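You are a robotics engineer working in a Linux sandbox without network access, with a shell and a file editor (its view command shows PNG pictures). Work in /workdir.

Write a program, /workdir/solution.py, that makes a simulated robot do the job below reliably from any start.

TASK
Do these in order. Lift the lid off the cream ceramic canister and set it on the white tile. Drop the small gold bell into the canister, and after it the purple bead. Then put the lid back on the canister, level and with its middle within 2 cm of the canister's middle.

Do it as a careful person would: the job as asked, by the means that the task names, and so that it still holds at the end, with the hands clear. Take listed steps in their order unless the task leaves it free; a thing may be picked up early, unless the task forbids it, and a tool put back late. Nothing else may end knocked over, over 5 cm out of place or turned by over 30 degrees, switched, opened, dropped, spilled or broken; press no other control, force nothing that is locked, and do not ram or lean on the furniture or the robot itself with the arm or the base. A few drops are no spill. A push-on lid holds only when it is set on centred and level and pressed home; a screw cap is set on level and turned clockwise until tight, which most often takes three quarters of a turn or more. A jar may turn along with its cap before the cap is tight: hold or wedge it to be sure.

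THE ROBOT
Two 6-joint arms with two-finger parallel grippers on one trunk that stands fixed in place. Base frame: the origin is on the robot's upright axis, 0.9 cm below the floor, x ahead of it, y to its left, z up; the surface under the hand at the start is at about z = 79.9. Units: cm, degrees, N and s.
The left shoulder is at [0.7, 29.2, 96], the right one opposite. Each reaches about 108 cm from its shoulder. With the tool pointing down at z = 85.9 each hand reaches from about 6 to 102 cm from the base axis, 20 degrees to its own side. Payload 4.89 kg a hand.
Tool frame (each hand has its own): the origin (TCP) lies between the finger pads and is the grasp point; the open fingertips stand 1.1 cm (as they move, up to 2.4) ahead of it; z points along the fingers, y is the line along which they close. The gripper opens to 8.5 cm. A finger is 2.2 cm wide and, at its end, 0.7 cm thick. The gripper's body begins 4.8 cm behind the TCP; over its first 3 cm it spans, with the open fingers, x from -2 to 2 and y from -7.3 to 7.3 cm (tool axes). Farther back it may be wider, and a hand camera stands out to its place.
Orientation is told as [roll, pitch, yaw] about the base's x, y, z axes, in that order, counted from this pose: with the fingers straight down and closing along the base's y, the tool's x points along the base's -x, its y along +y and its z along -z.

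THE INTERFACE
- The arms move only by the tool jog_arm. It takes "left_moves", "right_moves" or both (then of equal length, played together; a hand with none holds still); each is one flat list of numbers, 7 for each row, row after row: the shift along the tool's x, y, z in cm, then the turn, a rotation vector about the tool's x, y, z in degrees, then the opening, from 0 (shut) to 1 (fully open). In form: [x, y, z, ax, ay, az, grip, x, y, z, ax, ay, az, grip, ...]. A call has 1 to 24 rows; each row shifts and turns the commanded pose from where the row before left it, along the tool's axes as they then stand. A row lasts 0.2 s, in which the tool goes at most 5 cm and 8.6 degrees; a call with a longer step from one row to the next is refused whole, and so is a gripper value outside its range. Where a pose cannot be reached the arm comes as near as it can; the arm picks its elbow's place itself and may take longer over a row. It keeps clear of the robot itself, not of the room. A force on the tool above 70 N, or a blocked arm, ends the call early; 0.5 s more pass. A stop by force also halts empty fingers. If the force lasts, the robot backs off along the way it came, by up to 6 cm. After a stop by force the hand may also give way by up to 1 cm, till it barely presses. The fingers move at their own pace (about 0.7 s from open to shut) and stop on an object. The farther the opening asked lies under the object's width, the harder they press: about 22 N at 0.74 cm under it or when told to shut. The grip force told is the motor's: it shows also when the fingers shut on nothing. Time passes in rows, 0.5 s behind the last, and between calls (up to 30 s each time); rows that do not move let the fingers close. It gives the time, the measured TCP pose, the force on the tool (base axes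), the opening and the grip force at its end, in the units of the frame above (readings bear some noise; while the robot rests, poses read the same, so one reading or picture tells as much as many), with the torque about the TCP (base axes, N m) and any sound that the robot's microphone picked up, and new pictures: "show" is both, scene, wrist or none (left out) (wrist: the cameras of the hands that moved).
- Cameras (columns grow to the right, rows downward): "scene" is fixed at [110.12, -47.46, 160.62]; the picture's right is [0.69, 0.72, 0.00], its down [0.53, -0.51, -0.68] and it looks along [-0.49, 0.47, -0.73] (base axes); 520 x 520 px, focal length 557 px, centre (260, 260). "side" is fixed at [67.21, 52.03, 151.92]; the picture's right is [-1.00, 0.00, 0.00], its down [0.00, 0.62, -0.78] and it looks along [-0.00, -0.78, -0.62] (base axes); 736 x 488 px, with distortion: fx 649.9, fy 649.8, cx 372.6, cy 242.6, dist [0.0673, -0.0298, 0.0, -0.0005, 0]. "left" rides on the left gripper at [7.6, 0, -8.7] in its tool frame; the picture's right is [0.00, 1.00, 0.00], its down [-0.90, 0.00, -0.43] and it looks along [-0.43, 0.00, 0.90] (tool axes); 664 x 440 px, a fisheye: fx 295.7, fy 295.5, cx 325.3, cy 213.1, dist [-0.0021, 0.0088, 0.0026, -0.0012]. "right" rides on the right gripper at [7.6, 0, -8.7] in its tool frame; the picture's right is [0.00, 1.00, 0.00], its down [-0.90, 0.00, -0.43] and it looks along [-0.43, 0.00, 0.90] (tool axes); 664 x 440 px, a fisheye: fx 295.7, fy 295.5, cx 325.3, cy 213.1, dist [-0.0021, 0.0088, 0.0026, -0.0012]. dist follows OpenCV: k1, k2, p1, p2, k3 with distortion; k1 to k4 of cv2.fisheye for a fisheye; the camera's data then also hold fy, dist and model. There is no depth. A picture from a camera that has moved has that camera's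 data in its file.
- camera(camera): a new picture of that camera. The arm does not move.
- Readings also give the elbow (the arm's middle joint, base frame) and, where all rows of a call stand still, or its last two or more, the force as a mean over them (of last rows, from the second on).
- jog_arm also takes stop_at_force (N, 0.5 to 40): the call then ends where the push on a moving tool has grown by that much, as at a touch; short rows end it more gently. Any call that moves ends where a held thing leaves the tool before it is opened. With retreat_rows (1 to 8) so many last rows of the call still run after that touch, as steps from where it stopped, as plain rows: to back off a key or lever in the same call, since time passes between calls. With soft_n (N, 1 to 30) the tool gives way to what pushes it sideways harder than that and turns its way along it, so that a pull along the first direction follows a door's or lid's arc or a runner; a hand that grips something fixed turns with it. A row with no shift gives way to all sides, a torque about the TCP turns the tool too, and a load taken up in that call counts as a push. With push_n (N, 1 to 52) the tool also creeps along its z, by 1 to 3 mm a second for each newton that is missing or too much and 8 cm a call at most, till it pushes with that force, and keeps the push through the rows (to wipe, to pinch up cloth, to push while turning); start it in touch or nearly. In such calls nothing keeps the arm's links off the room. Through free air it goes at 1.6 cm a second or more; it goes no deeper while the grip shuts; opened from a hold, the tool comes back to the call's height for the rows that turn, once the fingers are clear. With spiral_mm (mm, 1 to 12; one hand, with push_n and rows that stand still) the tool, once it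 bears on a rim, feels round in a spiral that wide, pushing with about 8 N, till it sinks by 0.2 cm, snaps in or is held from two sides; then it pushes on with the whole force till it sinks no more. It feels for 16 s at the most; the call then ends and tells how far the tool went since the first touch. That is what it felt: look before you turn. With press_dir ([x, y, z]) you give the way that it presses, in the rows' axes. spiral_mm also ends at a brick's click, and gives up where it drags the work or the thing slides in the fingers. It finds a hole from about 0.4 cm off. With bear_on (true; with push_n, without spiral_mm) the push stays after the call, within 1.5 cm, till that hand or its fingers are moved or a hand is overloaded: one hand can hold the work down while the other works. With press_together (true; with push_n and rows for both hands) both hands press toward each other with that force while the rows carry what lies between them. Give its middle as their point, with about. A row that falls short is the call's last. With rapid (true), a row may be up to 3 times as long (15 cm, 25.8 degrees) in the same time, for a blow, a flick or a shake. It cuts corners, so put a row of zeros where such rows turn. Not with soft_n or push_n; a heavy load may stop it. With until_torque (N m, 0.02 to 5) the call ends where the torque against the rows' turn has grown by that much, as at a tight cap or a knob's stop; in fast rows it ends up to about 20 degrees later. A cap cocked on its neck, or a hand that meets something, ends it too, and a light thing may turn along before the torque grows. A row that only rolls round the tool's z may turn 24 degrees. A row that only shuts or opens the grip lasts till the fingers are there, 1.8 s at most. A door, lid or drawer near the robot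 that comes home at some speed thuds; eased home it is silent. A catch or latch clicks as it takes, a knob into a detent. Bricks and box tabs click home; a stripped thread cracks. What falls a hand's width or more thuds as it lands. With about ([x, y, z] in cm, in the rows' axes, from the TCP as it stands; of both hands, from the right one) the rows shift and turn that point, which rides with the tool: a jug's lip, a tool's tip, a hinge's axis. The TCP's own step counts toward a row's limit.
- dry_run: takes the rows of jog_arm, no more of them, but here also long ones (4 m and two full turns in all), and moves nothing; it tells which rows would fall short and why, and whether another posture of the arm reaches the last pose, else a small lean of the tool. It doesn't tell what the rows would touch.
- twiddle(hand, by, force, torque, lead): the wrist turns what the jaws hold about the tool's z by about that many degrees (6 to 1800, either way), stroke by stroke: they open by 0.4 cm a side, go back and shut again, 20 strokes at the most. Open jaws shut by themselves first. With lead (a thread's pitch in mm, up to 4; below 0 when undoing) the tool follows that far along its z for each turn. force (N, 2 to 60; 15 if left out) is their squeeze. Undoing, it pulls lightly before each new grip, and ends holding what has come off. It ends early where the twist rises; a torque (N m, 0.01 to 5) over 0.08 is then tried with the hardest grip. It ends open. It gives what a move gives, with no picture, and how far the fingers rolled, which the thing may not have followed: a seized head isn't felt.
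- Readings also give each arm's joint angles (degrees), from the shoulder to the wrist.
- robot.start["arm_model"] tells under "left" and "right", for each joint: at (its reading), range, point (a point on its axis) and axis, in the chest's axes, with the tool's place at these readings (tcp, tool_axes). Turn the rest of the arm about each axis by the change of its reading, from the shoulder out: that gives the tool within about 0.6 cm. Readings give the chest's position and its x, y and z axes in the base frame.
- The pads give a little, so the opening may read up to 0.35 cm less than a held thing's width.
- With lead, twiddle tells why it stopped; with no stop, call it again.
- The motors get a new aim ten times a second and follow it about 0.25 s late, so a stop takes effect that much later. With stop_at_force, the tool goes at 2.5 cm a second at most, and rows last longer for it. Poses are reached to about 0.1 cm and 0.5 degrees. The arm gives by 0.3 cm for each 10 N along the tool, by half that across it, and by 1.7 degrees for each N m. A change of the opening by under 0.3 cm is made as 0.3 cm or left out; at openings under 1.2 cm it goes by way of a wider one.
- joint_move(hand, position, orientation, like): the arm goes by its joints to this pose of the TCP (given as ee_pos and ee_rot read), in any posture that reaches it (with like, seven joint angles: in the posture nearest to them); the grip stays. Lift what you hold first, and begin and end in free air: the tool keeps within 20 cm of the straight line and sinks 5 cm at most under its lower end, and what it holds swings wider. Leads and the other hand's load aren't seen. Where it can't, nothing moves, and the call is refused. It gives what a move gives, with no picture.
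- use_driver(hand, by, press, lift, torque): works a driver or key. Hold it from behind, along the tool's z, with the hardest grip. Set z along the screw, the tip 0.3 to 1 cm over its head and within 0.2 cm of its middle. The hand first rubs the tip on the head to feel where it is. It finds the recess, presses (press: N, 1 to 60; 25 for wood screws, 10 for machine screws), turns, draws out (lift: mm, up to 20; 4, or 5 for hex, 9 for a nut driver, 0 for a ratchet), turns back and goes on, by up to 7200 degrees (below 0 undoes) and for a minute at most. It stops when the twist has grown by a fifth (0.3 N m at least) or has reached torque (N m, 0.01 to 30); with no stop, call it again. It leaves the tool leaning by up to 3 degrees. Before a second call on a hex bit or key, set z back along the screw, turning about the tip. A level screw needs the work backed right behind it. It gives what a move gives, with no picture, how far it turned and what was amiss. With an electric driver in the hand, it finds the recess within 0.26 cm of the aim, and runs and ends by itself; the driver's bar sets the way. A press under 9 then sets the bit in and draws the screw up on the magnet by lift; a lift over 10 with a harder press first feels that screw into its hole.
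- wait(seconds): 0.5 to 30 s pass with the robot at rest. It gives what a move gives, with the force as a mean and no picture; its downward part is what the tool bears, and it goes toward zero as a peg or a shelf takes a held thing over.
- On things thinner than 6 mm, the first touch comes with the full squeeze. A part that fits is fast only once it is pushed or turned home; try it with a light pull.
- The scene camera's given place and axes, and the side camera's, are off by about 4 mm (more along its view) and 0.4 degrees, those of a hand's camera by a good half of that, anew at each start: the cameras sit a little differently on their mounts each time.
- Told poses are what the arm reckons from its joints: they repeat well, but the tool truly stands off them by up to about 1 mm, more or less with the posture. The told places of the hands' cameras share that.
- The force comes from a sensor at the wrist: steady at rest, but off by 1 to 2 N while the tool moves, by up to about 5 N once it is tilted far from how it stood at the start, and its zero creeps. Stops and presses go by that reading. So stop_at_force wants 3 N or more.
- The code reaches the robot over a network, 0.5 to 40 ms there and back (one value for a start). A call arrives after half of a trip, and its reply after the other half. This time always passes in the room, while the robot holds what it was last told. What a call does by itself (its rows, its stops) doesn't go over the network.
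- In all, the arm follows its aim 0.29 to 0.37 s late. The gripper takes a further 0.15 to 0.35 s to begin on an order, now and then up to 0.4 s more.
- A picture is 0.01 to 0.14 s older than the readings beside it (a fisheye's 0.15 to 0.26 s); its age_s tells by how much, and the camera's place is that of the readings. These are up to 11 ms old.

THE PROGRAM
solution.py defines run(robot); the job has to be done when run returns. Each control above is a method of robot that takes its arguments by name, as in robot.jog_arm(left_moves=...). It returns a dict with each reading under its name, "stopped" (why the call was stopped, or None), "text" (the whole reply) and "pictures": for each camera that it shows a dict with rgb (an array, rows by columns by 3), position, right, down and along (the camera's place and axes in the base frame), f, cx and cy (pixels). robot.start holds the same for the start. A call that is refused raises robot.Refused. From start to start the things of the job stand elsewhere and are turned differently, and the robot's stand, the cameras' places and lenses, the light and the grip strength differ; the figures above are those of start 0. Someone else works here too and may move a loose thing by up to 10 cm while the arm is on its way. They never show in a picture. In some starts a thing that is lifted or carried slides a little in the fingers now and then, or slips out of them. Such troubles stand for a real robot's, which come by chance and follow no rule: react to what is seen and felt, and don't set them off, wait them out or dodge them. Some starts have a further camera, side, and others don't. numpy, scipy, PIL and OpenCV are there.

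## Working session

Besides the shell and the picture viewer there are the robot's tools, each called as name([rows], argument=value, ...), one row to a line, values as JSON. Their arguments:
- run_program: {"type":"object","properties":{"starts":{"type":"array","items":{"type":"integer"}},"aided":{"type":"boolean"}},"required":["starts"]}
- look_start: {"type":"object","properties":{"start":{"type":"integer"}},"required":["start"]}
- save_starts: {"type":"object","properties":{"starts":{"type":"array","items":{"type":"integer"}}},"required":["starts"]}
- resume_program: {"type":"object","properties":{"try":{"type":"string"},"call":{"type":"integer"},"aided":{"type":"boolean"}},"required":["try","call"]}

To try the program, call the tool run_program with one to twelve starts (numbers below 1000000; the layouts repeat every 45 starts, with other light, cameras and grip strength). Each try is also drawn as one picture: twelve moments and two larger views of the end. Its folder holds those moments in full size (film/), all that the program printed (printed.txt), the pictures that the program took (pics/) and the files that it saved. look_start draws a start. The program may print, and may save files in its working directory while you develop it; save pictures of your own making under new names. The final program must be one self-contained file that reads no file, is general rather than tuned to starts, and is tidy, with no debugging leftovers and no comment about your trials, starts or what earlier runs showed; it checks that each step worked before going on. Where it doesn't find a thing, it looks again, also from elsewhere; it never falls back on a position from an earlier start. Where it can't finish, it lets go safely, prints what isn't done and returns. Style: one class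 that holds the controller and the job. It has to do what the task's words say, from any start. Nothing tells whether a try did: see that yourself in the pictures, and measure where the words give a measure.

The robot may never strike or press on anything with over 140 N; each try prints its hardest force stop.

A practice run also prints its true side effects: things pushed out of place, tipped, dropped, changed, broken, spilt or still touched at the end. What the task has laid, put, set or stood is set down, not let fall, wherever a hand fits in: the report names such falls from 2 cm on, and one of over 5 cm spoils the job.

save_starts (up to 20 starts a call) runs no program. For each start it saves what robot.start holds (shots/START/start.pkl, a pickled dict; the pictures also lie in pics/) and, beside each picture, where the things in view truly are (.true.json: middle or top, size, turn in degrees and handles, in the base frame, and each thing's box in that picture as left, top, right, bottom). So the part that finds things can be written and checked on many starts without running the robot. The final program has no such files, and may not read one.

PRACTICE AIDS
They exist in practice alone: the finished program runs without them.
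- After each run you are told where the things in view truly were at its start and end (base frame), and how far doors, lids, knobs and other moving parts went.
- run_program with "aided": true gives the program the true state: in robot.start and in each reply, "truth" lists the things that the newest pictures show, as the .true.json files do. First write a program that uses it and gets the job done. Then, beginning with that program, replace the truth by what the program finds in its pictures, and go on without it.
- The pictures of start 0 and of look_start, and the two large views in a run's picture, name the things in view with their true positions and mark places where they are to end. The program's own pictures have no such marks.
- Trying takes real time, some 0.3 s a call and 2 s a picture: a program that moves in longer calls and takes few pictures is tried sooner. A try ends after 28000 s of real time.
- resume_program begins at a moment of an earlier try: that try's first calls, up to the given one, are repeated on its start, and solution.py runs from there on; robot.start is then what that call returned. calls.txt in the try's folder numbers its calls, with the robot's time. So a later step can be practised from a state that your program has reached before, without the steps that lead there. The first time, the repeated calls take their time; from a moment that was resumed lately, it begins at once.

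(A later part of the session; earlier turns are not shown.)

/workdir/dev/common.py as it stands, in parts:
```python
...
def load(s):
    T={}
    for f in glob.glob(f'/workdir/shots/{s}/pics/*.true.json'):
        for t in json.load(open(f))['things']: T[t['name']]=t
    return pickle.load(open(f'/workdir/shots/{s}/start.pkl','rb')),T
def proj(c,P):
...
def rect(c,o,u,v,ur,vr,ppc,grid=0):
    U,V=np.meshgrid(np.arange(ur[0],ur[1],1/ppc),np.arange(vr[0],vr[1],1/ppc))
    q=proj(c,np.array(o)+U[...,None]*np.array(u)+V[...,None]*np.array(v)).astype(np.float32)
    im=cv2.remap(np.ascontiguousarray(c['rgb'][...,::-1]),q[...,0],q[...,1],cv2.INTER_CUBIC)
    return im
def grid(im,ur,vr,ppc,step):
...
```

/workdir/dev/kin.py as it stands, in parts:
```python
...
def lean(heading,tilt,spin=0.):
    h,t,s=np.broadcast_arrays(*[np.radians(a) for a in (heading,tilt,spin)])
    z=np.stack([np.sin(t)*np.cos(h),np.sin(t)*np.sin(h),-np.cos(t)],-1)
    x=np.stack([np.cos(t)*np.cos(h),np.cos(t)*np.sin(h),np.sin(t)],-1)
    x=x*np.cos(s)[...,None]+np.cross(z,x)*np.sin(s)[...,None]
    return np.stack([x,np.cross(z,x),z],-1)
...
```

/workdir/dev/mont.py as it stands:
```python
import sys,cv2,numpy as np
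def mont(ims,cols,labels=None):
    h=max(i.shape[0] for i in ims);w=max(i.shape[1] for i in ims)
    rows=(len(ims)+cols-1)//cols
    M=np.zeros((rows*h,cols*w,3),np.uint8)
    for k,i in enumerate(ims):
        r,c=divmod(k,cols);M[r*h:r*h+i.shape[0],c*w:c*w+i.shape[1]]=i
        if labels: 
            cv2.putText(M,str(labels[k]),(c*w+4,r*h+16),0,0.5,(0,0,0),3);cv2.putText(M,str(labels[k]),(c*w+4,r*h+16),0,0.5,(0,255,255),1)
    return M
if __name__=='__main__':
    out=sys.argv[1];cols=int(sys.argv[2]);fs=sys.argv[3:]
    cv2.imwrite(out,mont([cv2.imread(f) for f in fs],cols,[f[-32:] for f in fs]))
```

View /workdir/runs/002_start0/film.png

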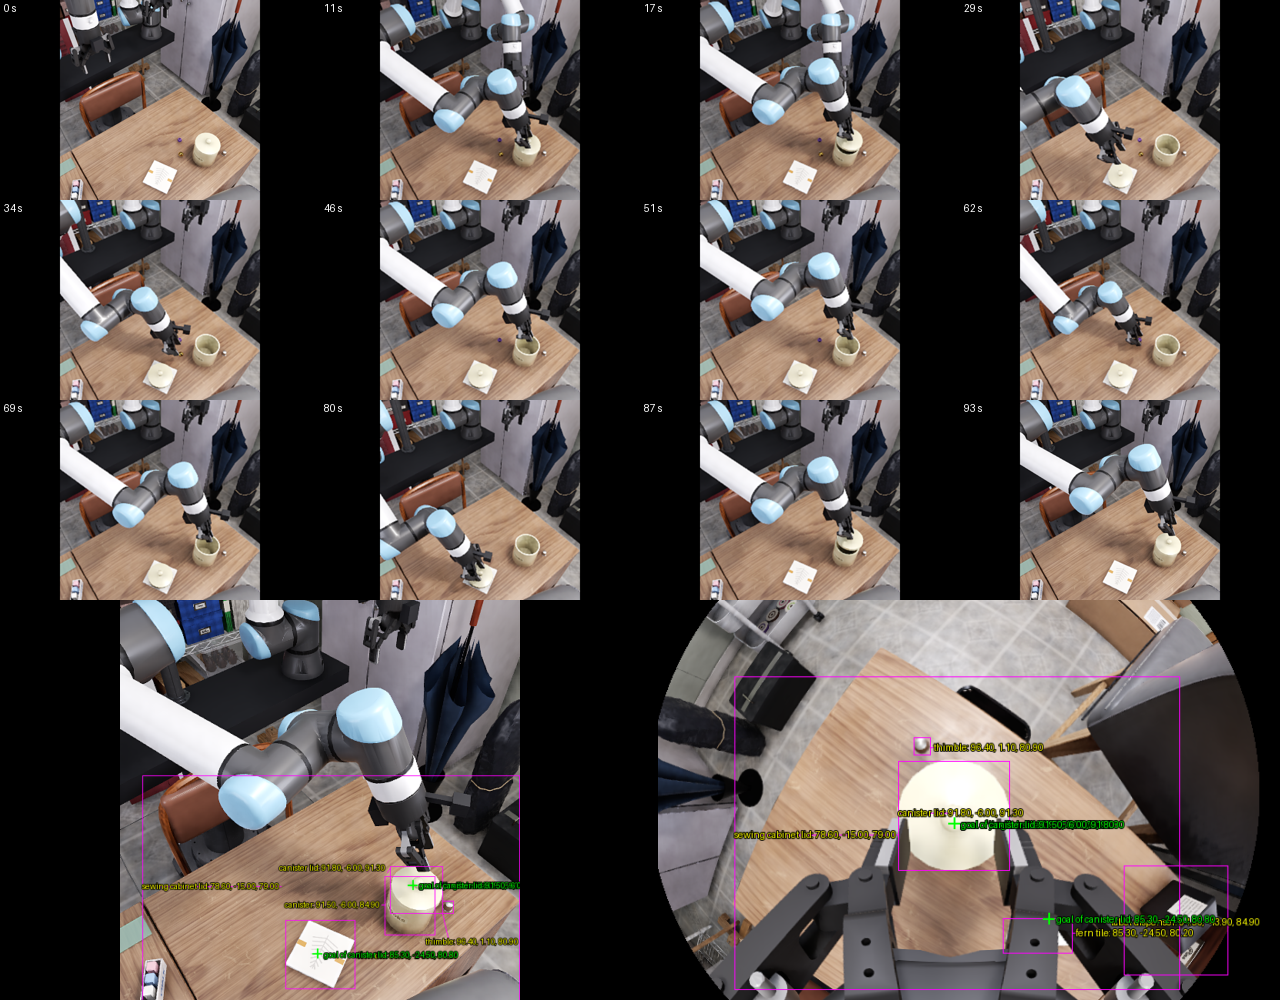

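```bash
cd /workdir && P=runs/002_start0/pics; python3 dev/mont.py dev/m1.png 3 $P/{003_right,008_right,010_left,015_right,018_left,022_right,029_right,037_right,042_right,049_right,057_right,077_right}.png
```

```text
(no output)
```

View /workdir/dev/m1.png

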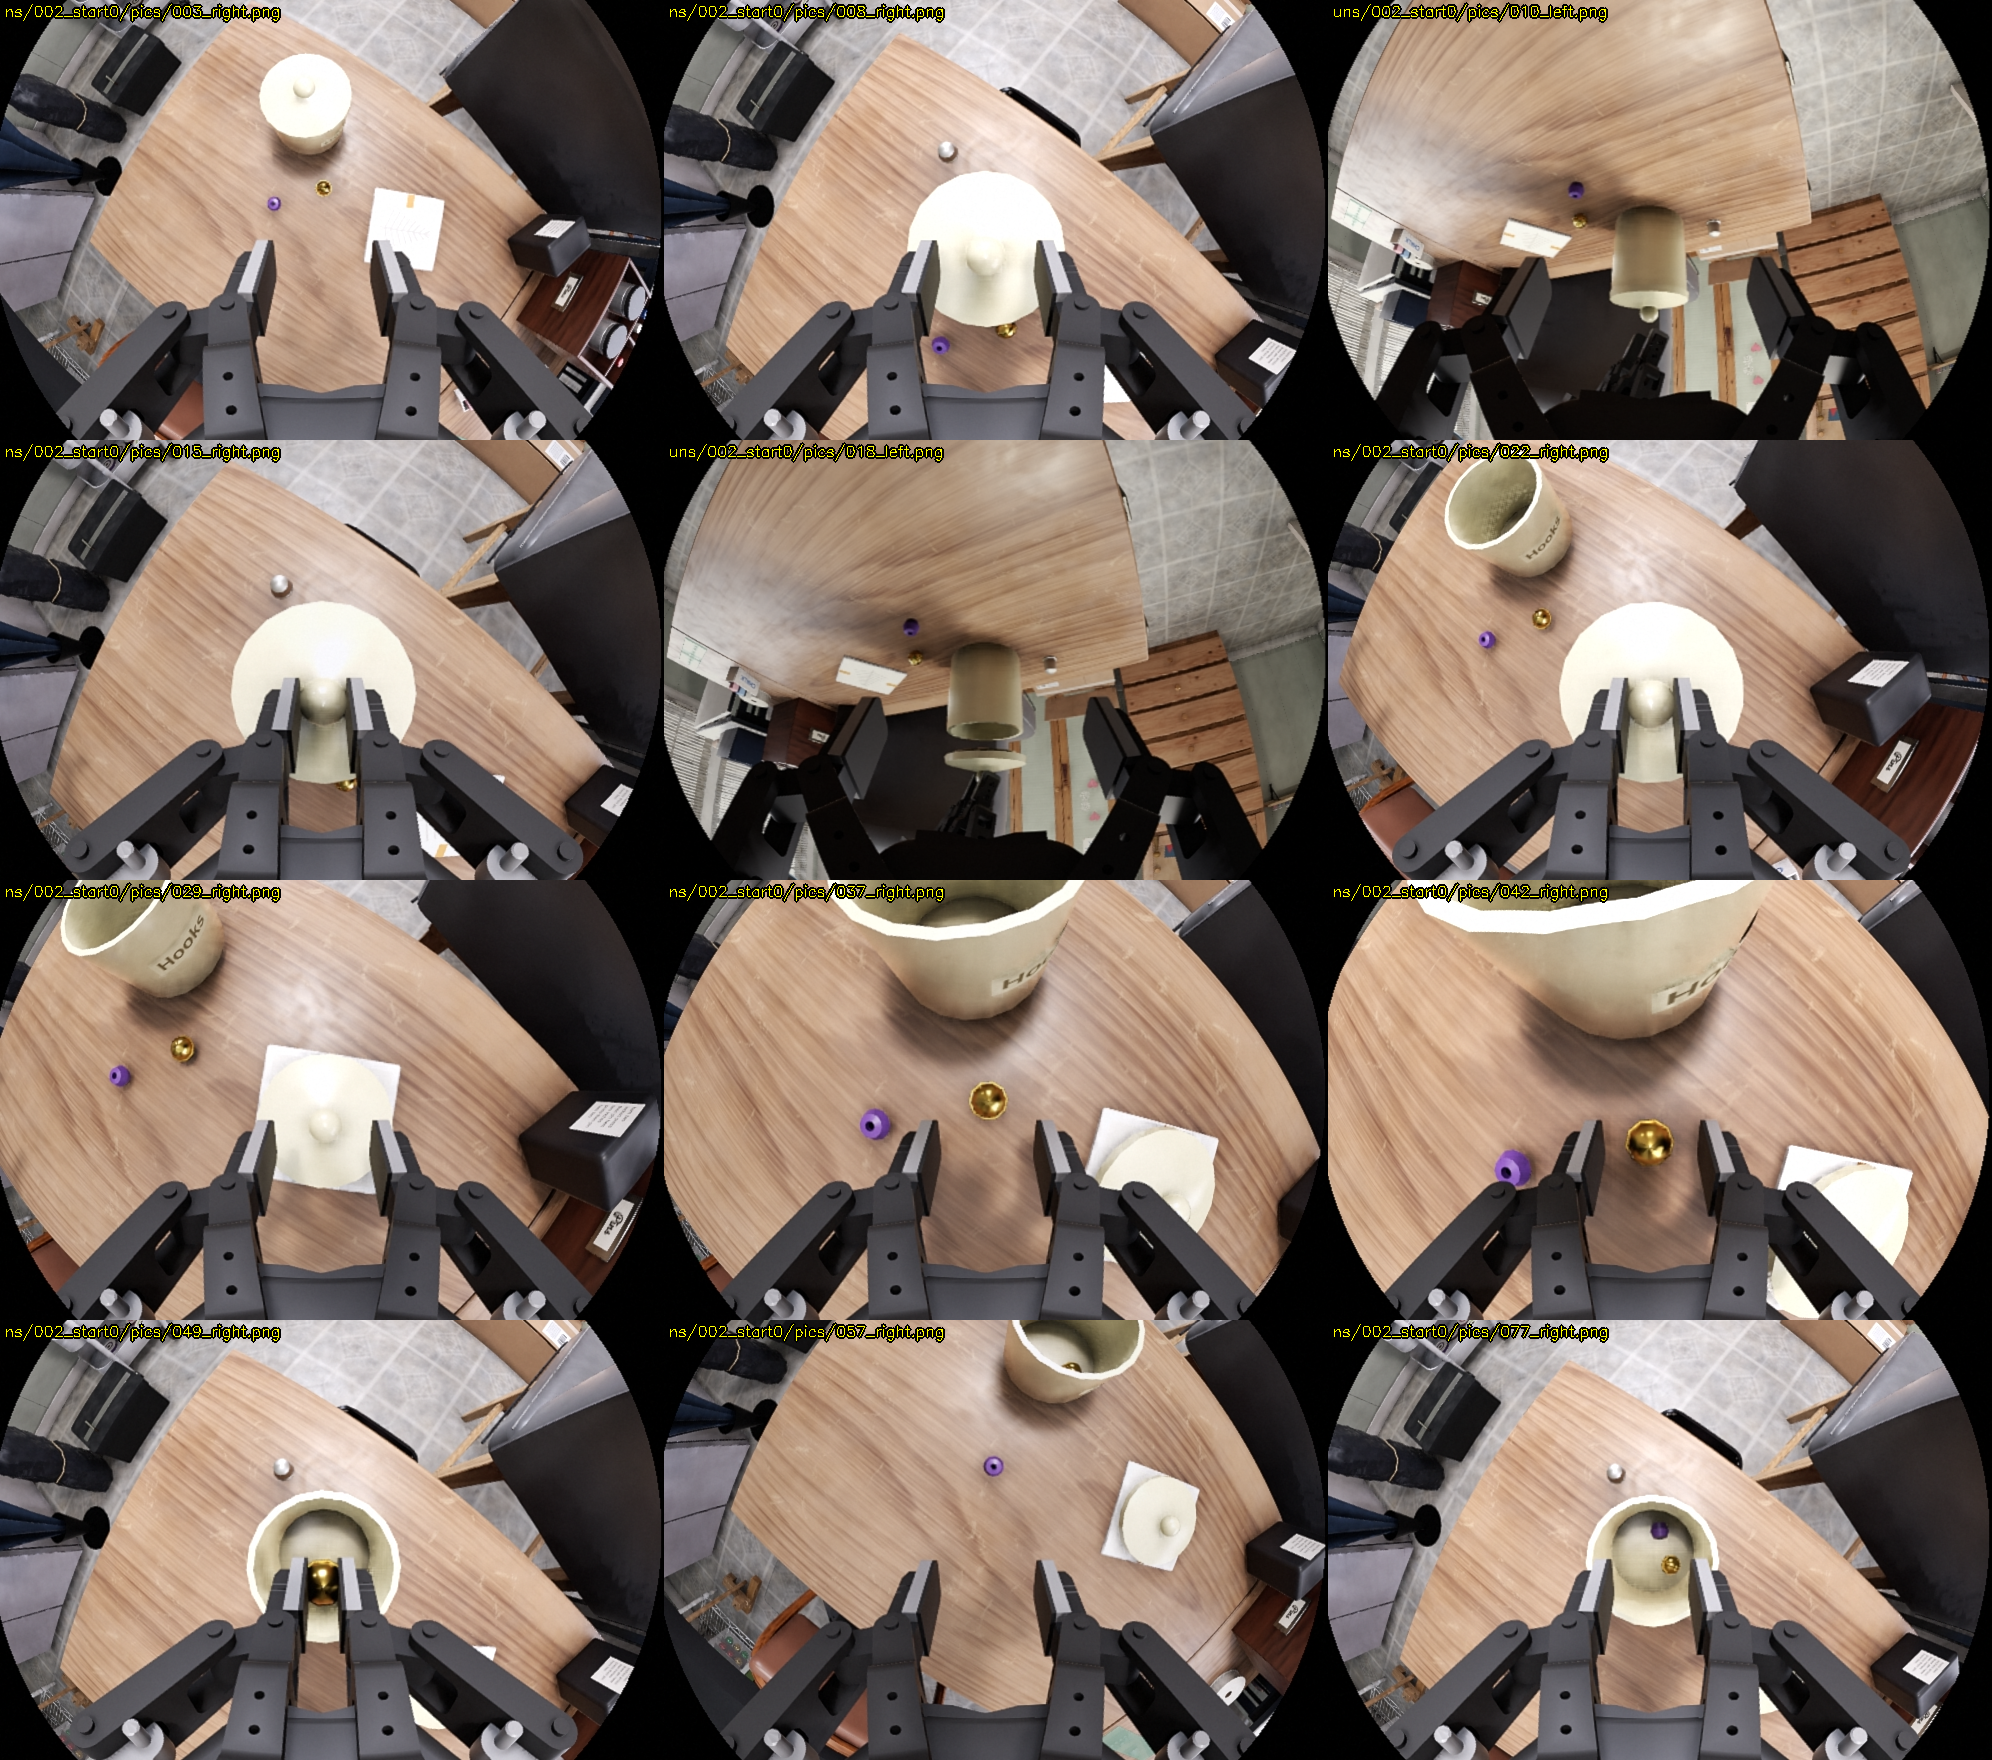

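```bash
cd /workdir/dev && cat >> common.py <<'E'
def pic(path):
    c=json.load(open(path[:-4]+'.json'));c={k:(np.array(v) if isinstance(v,list) else v) for k,v in c.items()}
    c['rgb']=np.ascontiguousarray(cv2.imread(path)[...,::-1]);return c
E
cat > g2.py <<'E'
from common import *
ims=[]
for f in('010_left','018_left'):
    c=pic(f'../runs/002_start0/pics/{f}.png');o=np.array([91.5,-6,79.87]);v=o-c['position'];v[2]=0;v/=np.linalg.norm(v)
    im=rect(c,o,[v[1],-v[0],0],[0,0,-1],(-7,7),(-18,-6),36);ims.append(grid(im,(-7,7),(-18,-6),36,1))
for s,cn in((1,'side'),(8,'side')):
    d,T=load(s);c=d['pictures'][cn];o=np.array([*T['canister']['centre'][:2],T['canister']['foot_top_z'][0]]);v=o-c['position'];v[2]=0;v/=np.linalg.norm(v)
    im=rect(c,o,[v[1],-v[0],0],[0,0,-1],(-7,7),(-18,-6),36);ims.append(grid(im,(-7,7),(-18,-6),36,1))
cv2.imwrite('m1.png',mont(ims,4))
seen=set()
for s in range(20):
    d,T=load(s)
    for n,t in T.items():
        if n not in seen or n=='sewing cabinet lid': seen.add(n);print(s,{k:v for k,v in t.items() if k!='box'})
    print(s,T['jingle bell']['tilt'],T['wooden bead']['tilt'],end=' | ')
E
python3 g2.py
```

```text
0 {'name': 'canister lid', 'centre': [91.5, -6.0, 91.3], 'size': [9.3, 9.3, 3.8], 'yaw': -5.0, 'tilt': 0, 'foot_top_z': [89.4, 93.2]}
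0 {'name': 'fern tile', 'centre': [85.3, -24.5, 80.2], 'size': [10.0, 10.0, 0.6], 'yaw': -159.0, 'tilt': 0, 'foot_top_z': [79.9, 80.5]}
0 {'name': 'jingle bell', 'centre': [84.6, -12.2, 80.9], 'size': [1.4, 1.2, 2.0], 'yaw': 130.0, 'tilt': 0, 'foot_top_z': [79.9, 81.8]}
0 {'name': 'canister', 'centre': [91.5, -6.0, 84.9], 'size': [9.2, 9.2, 10.0], 'yaw': -5.0, 'tilt': 0, 'foot_top_z': [79.9, 89.9]}
0 {'name': 'wooden bead', 'centre': [79.6, -7.6, 80.7], 'size': [1.6, 1.9, 1.6], 'yaw': -120.0, 'tilt': 0, 'foot_top_z': [79.9, 81.5]}
0 {'name': 'chalk stick', 'centre': [67.6, -49.2, 82.3], 'size': [1.6, 1.6, 4.0], 'yaw': 144.0, 'tilt': 0, 'foot_top_z': [80.3, 84.3]}
0 {'name': 'sewing cabinet lid', 'centre': [78.6, -15.0, 79.0], 'handles': [[52.5, -34.2, 79.0]], 'moves': 'turns', 'axis': [-1.0, 0.1, 0.0], 'pivot': [105.7, 14.0, 77.9], 'now': -0.0, 'shut_open': [0.0, 180.0]}
0 0 0 | 1 0 0 | 2 {'name': 'chalk box', 'centre': [69.9, -41.1, 81.0], 'size': [7.5, 3.0, 3.2], 'yaw': 145.0, 'tilt': 0, 'foot_top_z': [79.4, 82.6]}
2 {'name': 'quilting ruler', 'centre': [57.1, -45.0, 79.5], 'size': [5.0, 17.0, 0.3], 'yaw': 175.0, 'tilt': 0, 'foot_top_z': [79.4, 79.7]}
2 {'name': 'pin jar', 'centre': [87.6, -46.2, 93.4], 'size': [4.9, 4.7, 4.5], 'yaw': -115.0, 'tilt': 0, 'foot_top_z': [91.2, 95.7]}
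2 {'name': 'sewing cabinet lid', 'centre': [78.9, -5.6, 78.5], 'handles': [[53.0, -25.1, 78.5]], 'moves': 'turns', 'axis': [-1.0, 0.09, 0.0], 'pivot': [105.7, 23.7, 77.4], 'now': -0.0, 'shut_open': [0.0, 180.0]}
2 0 0 | 3 0 0 | 4 0 0 | 5 0 0 | 6 0 0 | 7 0 0 | 8 0 0 | 9 0 0 | 10 0 0 | 11 0 0 | 12 0 0 | 13 0 0 | 14 {'name': 'ribbon spool', 'centre': [87.4, -40.7, 81.0], 'size': [7.7, 7.7, 2.2], 'yaw': 97.0, 'tilt': 0, 'foot_top_z': [79.9, 82.1]}
14 0 0 | 15 0 0 | 16 0 0 | 17 0 0 | 18 0 0 | 19 0 0 | 
```

View /workdir/dev/m1.png

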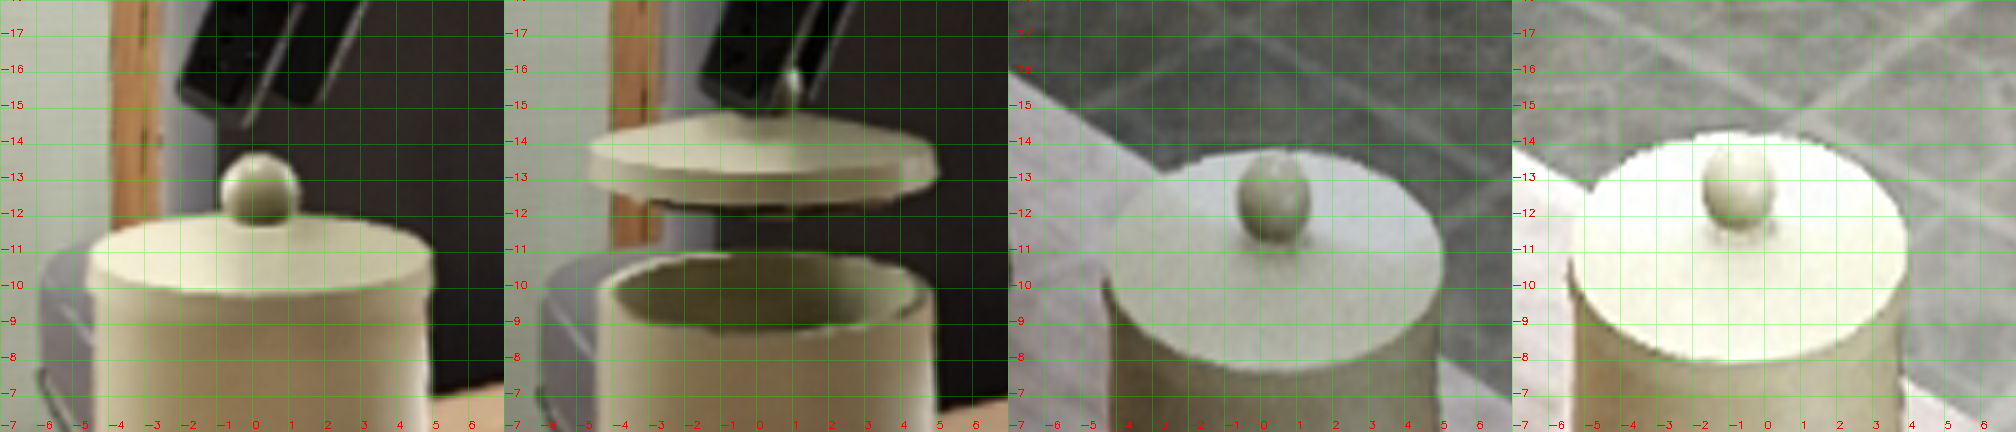

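```bash
cd /workdir/dev && cat > v1.py <<'E'
from common import *
import time
def top(c,z,lo,hi,cell):
    X,Y=np.meshgrid(np.arange(lo[0],hi[0],cell),np.arange(lo[1],hi[1],cell),indexing='ij')
    G=np.stack([X,Y,0*X+z],-1);q=proj(c,G).astype(np.float32)
    v=cv2.remap(c['rgb'],q[...,0],q[...,1],cv2.INTER_LINEAR,borderMode=cv2.BORDER_REPLICATE).astype(np.float32)
    s=cv2.remap(np.ones(c['rgb'].shape[:2],np.float32),q[...,0],q[...,1],cv2.INTER_NEAREST)
    return G,v,s
def ring(a,b,cell):
    n=int(b/cell)+1;r=np.hypot(*np.mgrid[-n:n+1,-n:n+1])*cell;k=((r>=a)&(r<=b)).astype(np.float32);return k/k.sum()
def ball(v,s,cell,name):
    L=np.log(cv2.GaussianBlur(v,(0,0),.1/cell)+12);R,G,B=L[...,0],L[...,1],L[...,2]
    if name=='bell': F=(G-B)-np.abs(R-G-.1)*1.0
    else: F=np.minimum(B-G,2.5*(R-G))
    inner=cv2.filter2D(F,-1,ring(0,.7,cell))
    sm=cv2.filter2D(F,-1,ring(0,.5,cell))
    m=cv2.filter2D(sm,-1,ring(1.7,2.3,cell));sd=np.sqrt(np.maximum(cv2.filter2D(sm*sm,-1,ring(1.7,2.3,cell))-m*m,0))
    return (inner-np.maximum(m+sd,0))*s
def outline(v,s,cell,name,kg=1.):
    S=v[...,1]+kg*(2*v[...,1]-v[...,0]-v[...,2]) if name=='lid' else v[...,2]
    S=cv2.GaussianBlur(S,(0,0),1.0);g=np.stack(np.gradient(S),-1);g=g/np.sqrt((g*g).sum(-1,keepdims=True)+5**2)*s[...,None]
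    n=int(7.6/cell);X,Y=np.mgrid[-n:n+1,-n:n+1]*cell;best=None
    for a in([0] if name=='lid' else np.radians(np.arange(0,90,5))):
        d=np.hypot(X,Y)-4.75 if name=='lid' else np.maximum(abs(X*np.cos(a)+Y*np.sin(a)),abs(Y*np.cos(a)-X*np.sin(a)))-5
        k=np.stack(np.gradient(np.clip(.5-d/cell,0,1)),-1).astype(np.float32);k/=np.linalg.norm(k,axis=-1).sum()
        sc=cv2.filter2D(g[...,0],-1,k[...,0])+cv2.filter2D(g[...,1],-1,k[...,1])
        best=sc if best is None else np.maximum(best,sc)
    return best
if __name__=='__main__':
  for s in range(20):
    d,T=load(s);z0=T['canister']['foot_top_z'][0];line='%2d'%s
    for name,tn,h in(('lid','canister',10.9),('tile','fern tile',.6),('bell','jingle bell',.95),('bead','wooden bead',.8)):
        line+=' |'+name
        for cn in('scene','side','left','right'):
            G,v,m=top(d['pictures'][cn],z0+h,(45,-55),(115,55),.25)
            sc=(ball if name[0]=='b' else outline)(v,m,.25,name)
            near=np.linalg.norm(G[...,:2]-T[tn]['centre'][:2],axis=-1)<2.2
            line+=' %2d/%2d'%(100*sc[near].max(),100*sc[~near].max())
    print(line)
E
time python3 v1.py
```

```text
 0 |lid 96/74 86/70 96/57 90/50 |tile 94/70 94/68 20/56 94/60 |bell 36/22 55/21 38/31 42/25 |bead 60/ 8 63/ 3 41/ 7 48/16
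 1 |lid 89/62 92/58 72/55 96/57 |tile 86/58 94/56 23/58 94/57 |bell 51/26 40/15 57/30 40/27 |bead 70/ 6 66/31 45/ 6  2/19
 2 |lid 95/50 95/75 95/58 96/52 |tile 67/64 95/70 92/58 94/74 |bell 32/27 37/16 52/30 40/15 |bead 67/ 6 55/ 5 50/ 6 -6/11
 3 |lid 87/58 96/61 93/52 22/64 |tile 82/70 96/70 11/65 96/58 |bell 43/20 39/12 43/30 44/24 |bead 58/ 6 54/39 51/ 8 35/10
 4 |lid 96/70 96/55  6/58 89/49 |tile 95/67 94/62 71/56 94/58 |bell 46/26 44/15 40/11 -5/31 |bead 57/ 7 58/29 39/ 7  1/24
 5 |lid 82/49 95/71 21/56 85/54 |tile 82/56 95/70 95/58 94/64 |bell 37/14 41/26 48/33  1/21 |bead 58/ 5 51/ 7 56/10  0/13
 6 |lid 95/68 94/73 91/60  6/56 |tile 95/61 96/68 61/64 95/56 |bell 54/14 40/25 35/28 -2/39 |bead 64/ 9 45/ 5  9/15 48/21
 7 |lid 96/68 83/60 93/62 92/61 |tile 95/69 78/59 24/58 94/54 |bell 35/21 47/23 32/25  3/31 |bead 65/10 50/10 28/ 5 38/11
 8 |lid 85/54 93/60 41/53 93/56 |tile 76/55 95/59 94/62 94/59 |bell 43/22 49/15 41/16  1/28 |bead 65/ 8 64/52 -2/ 6  0/ 8
 9 |lid 94/75 80/73 93/75  5/67 |tile 93/65 93/66 93/69 93/55 |bell 44/13 31/19 46/27 29/29 |bead 44/ 3 53/ 5 28/11  1/ 5
10 |lid 94/72 93/75 15/48 90/54 |tile 95/64 83/69 97/59 97/55 |bell 35/18 33/22 43/27 -1/28 |bead 47/ 5 58/ 6 27/ 5 28/ 6
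11 |lid 95/70 95/75 93/61 72/56 |tile 94/63 96/67 95/73 96/64 |bell 45/18 44/24 42/27 -3/30 |bead 63/ 5 57/10  0/ 9 48/13
12 |lid 95/67 93/72 38/58  6/53 |tile 95/71 94/70 95/57 94/60 |bell 30/24 40/28 38/ 8 39/28 |bead 64/ 7 62/ 5 30/ 5 47/36
13 |lid 85/56 94/70 95/55 94/69 |tile 76/57 95/67 72/55 94/59 |bell 46/17 36/26 47/26 30/30 |bead 62/ 6 60/ 6 57/ 9  0/ 9
14 |lid 75/52 94/72 95/56 75/58 |tile 76/56 94/71 25/55 62/60 |bell 45/19 44/20 43/32  4/19 |bead 49/ 6 51/ 6 -4/ 5  2/10
15 |lid 95/67 92/70 47/49  0/52 |tile 96/67 93/62 38/61 95/60 |bell 27/23 32/22 31/30 30/22 |bead 56/ 8 53/ 3 -8/ 4 38/ 9
16 |lid 85/55 95/66 43/60 95/49 |tile 76/57 95/66 61/57 96/58 |bell 50/23 17/14 58/27  0/31 |bead 68/ 4 51/ 9 -7/ 8 -5/24
17 |lid 78/58 95/69 91/70 13/60 |tile 81/79 94/69 13/55 93/58 |bell 47/15 39/16 39/35  1/32 |bead 41/27 59/24 44/33 -2/ 5
18 |lid 95/70 81/62 58/54 94/53 |tile 94/63 80/64 31/66 94/57 |bell 38/30 51/21 37/33 47/35 |bead 61/ 8 56/ 4 65/ 7  2/20
19 |lid 94/73 96/69 61/64 30/60 |tile 92/63 93/67 92/55 93/53 |bell 41/12 37/26 51/18 33/30 |bead 70/ 8 61/11  1/ 7 51/11
real	0m18.014s
user	0m17.393s
sys	0m0.983s
```

```bash
cd /workdir/dev && cat > g3.py <<'E'
from common import *
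from kin import *
ims=[]
def draw(c,p,R,w,tip,box,k):
    x0,y0,x1,y1=box;im=cv2.resize(np.ascontiguousarray(c['rgb'][y0:y1,x0:x1,::-1]),None,fx=k,fy=k,interpolation=cv2.INTER_CUBIC);im=(255*(im/255.)**.7).astype(np.uint8)
    for s in(-1,1):
        P=np.array([[1.1,s*(w/2+.7),tip-3.75],[1.1,s*(w/2+.7),tip],[1.1,s*w/2,tip],[-1.1,s*w/2,tip],[-1.1,s*w/2,tip-3.75],[1.1,s*w/2,tip-3.75],[1.1,s*w/2,tip]])
        q=(proj(c,P@R.T+p)-[x0,y0]+.5)*k-.5;cv2.polylines(im,[q.round().astype(np.int32)],False,(0,255,0),1)
    return im
c=pic('../runs/002_start0/pics/057_right.png');ims.append(draw(c,np.array([75.38,-9.82,97.89]),lean(35,10),4.28,2.25,(200,220,450,370),4))
for s,h in((0,'right'),(1,'right'),(2,'right'),(3,'left'),(4,'left')):
    d,T=load(s);R=Rot.from_euler('xyz',d[h+'_ee_rot'],degrees=True).as_matrix()@np.diag([-1.,1,-1]);c=d['pictures'][h]
    print(R.T@(c['position']-d[h+'_ee_pos']),R.T@c['along'])
    ims.append(draw(c,np.array(d[h+'_ee_pos']),R,8.53,1.1,(160,220,490,390),3))
cv2.imwrite('m1.png',mont(ims,2))
E
python3 g3.py
```

```text
[ 7.57  0.02 -8.71] [-4.305e-01  6.000e-04  9.026e-01]
[ 7.57  0.03 -8.72] [-4.312e-01  8.000e-04  9.022e-01]
[ 7.59  0.01 -8.72] [-0.4308  0.0024  0.9024]
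[ 7.69514351 -0.0117219  -8.66657539] [-4.30275249e-01  7.27200527e-04  9.02650509e-01]
[ 7.67 -0.04 -8.66] [-0.4307  0.0011  0.9025]
```

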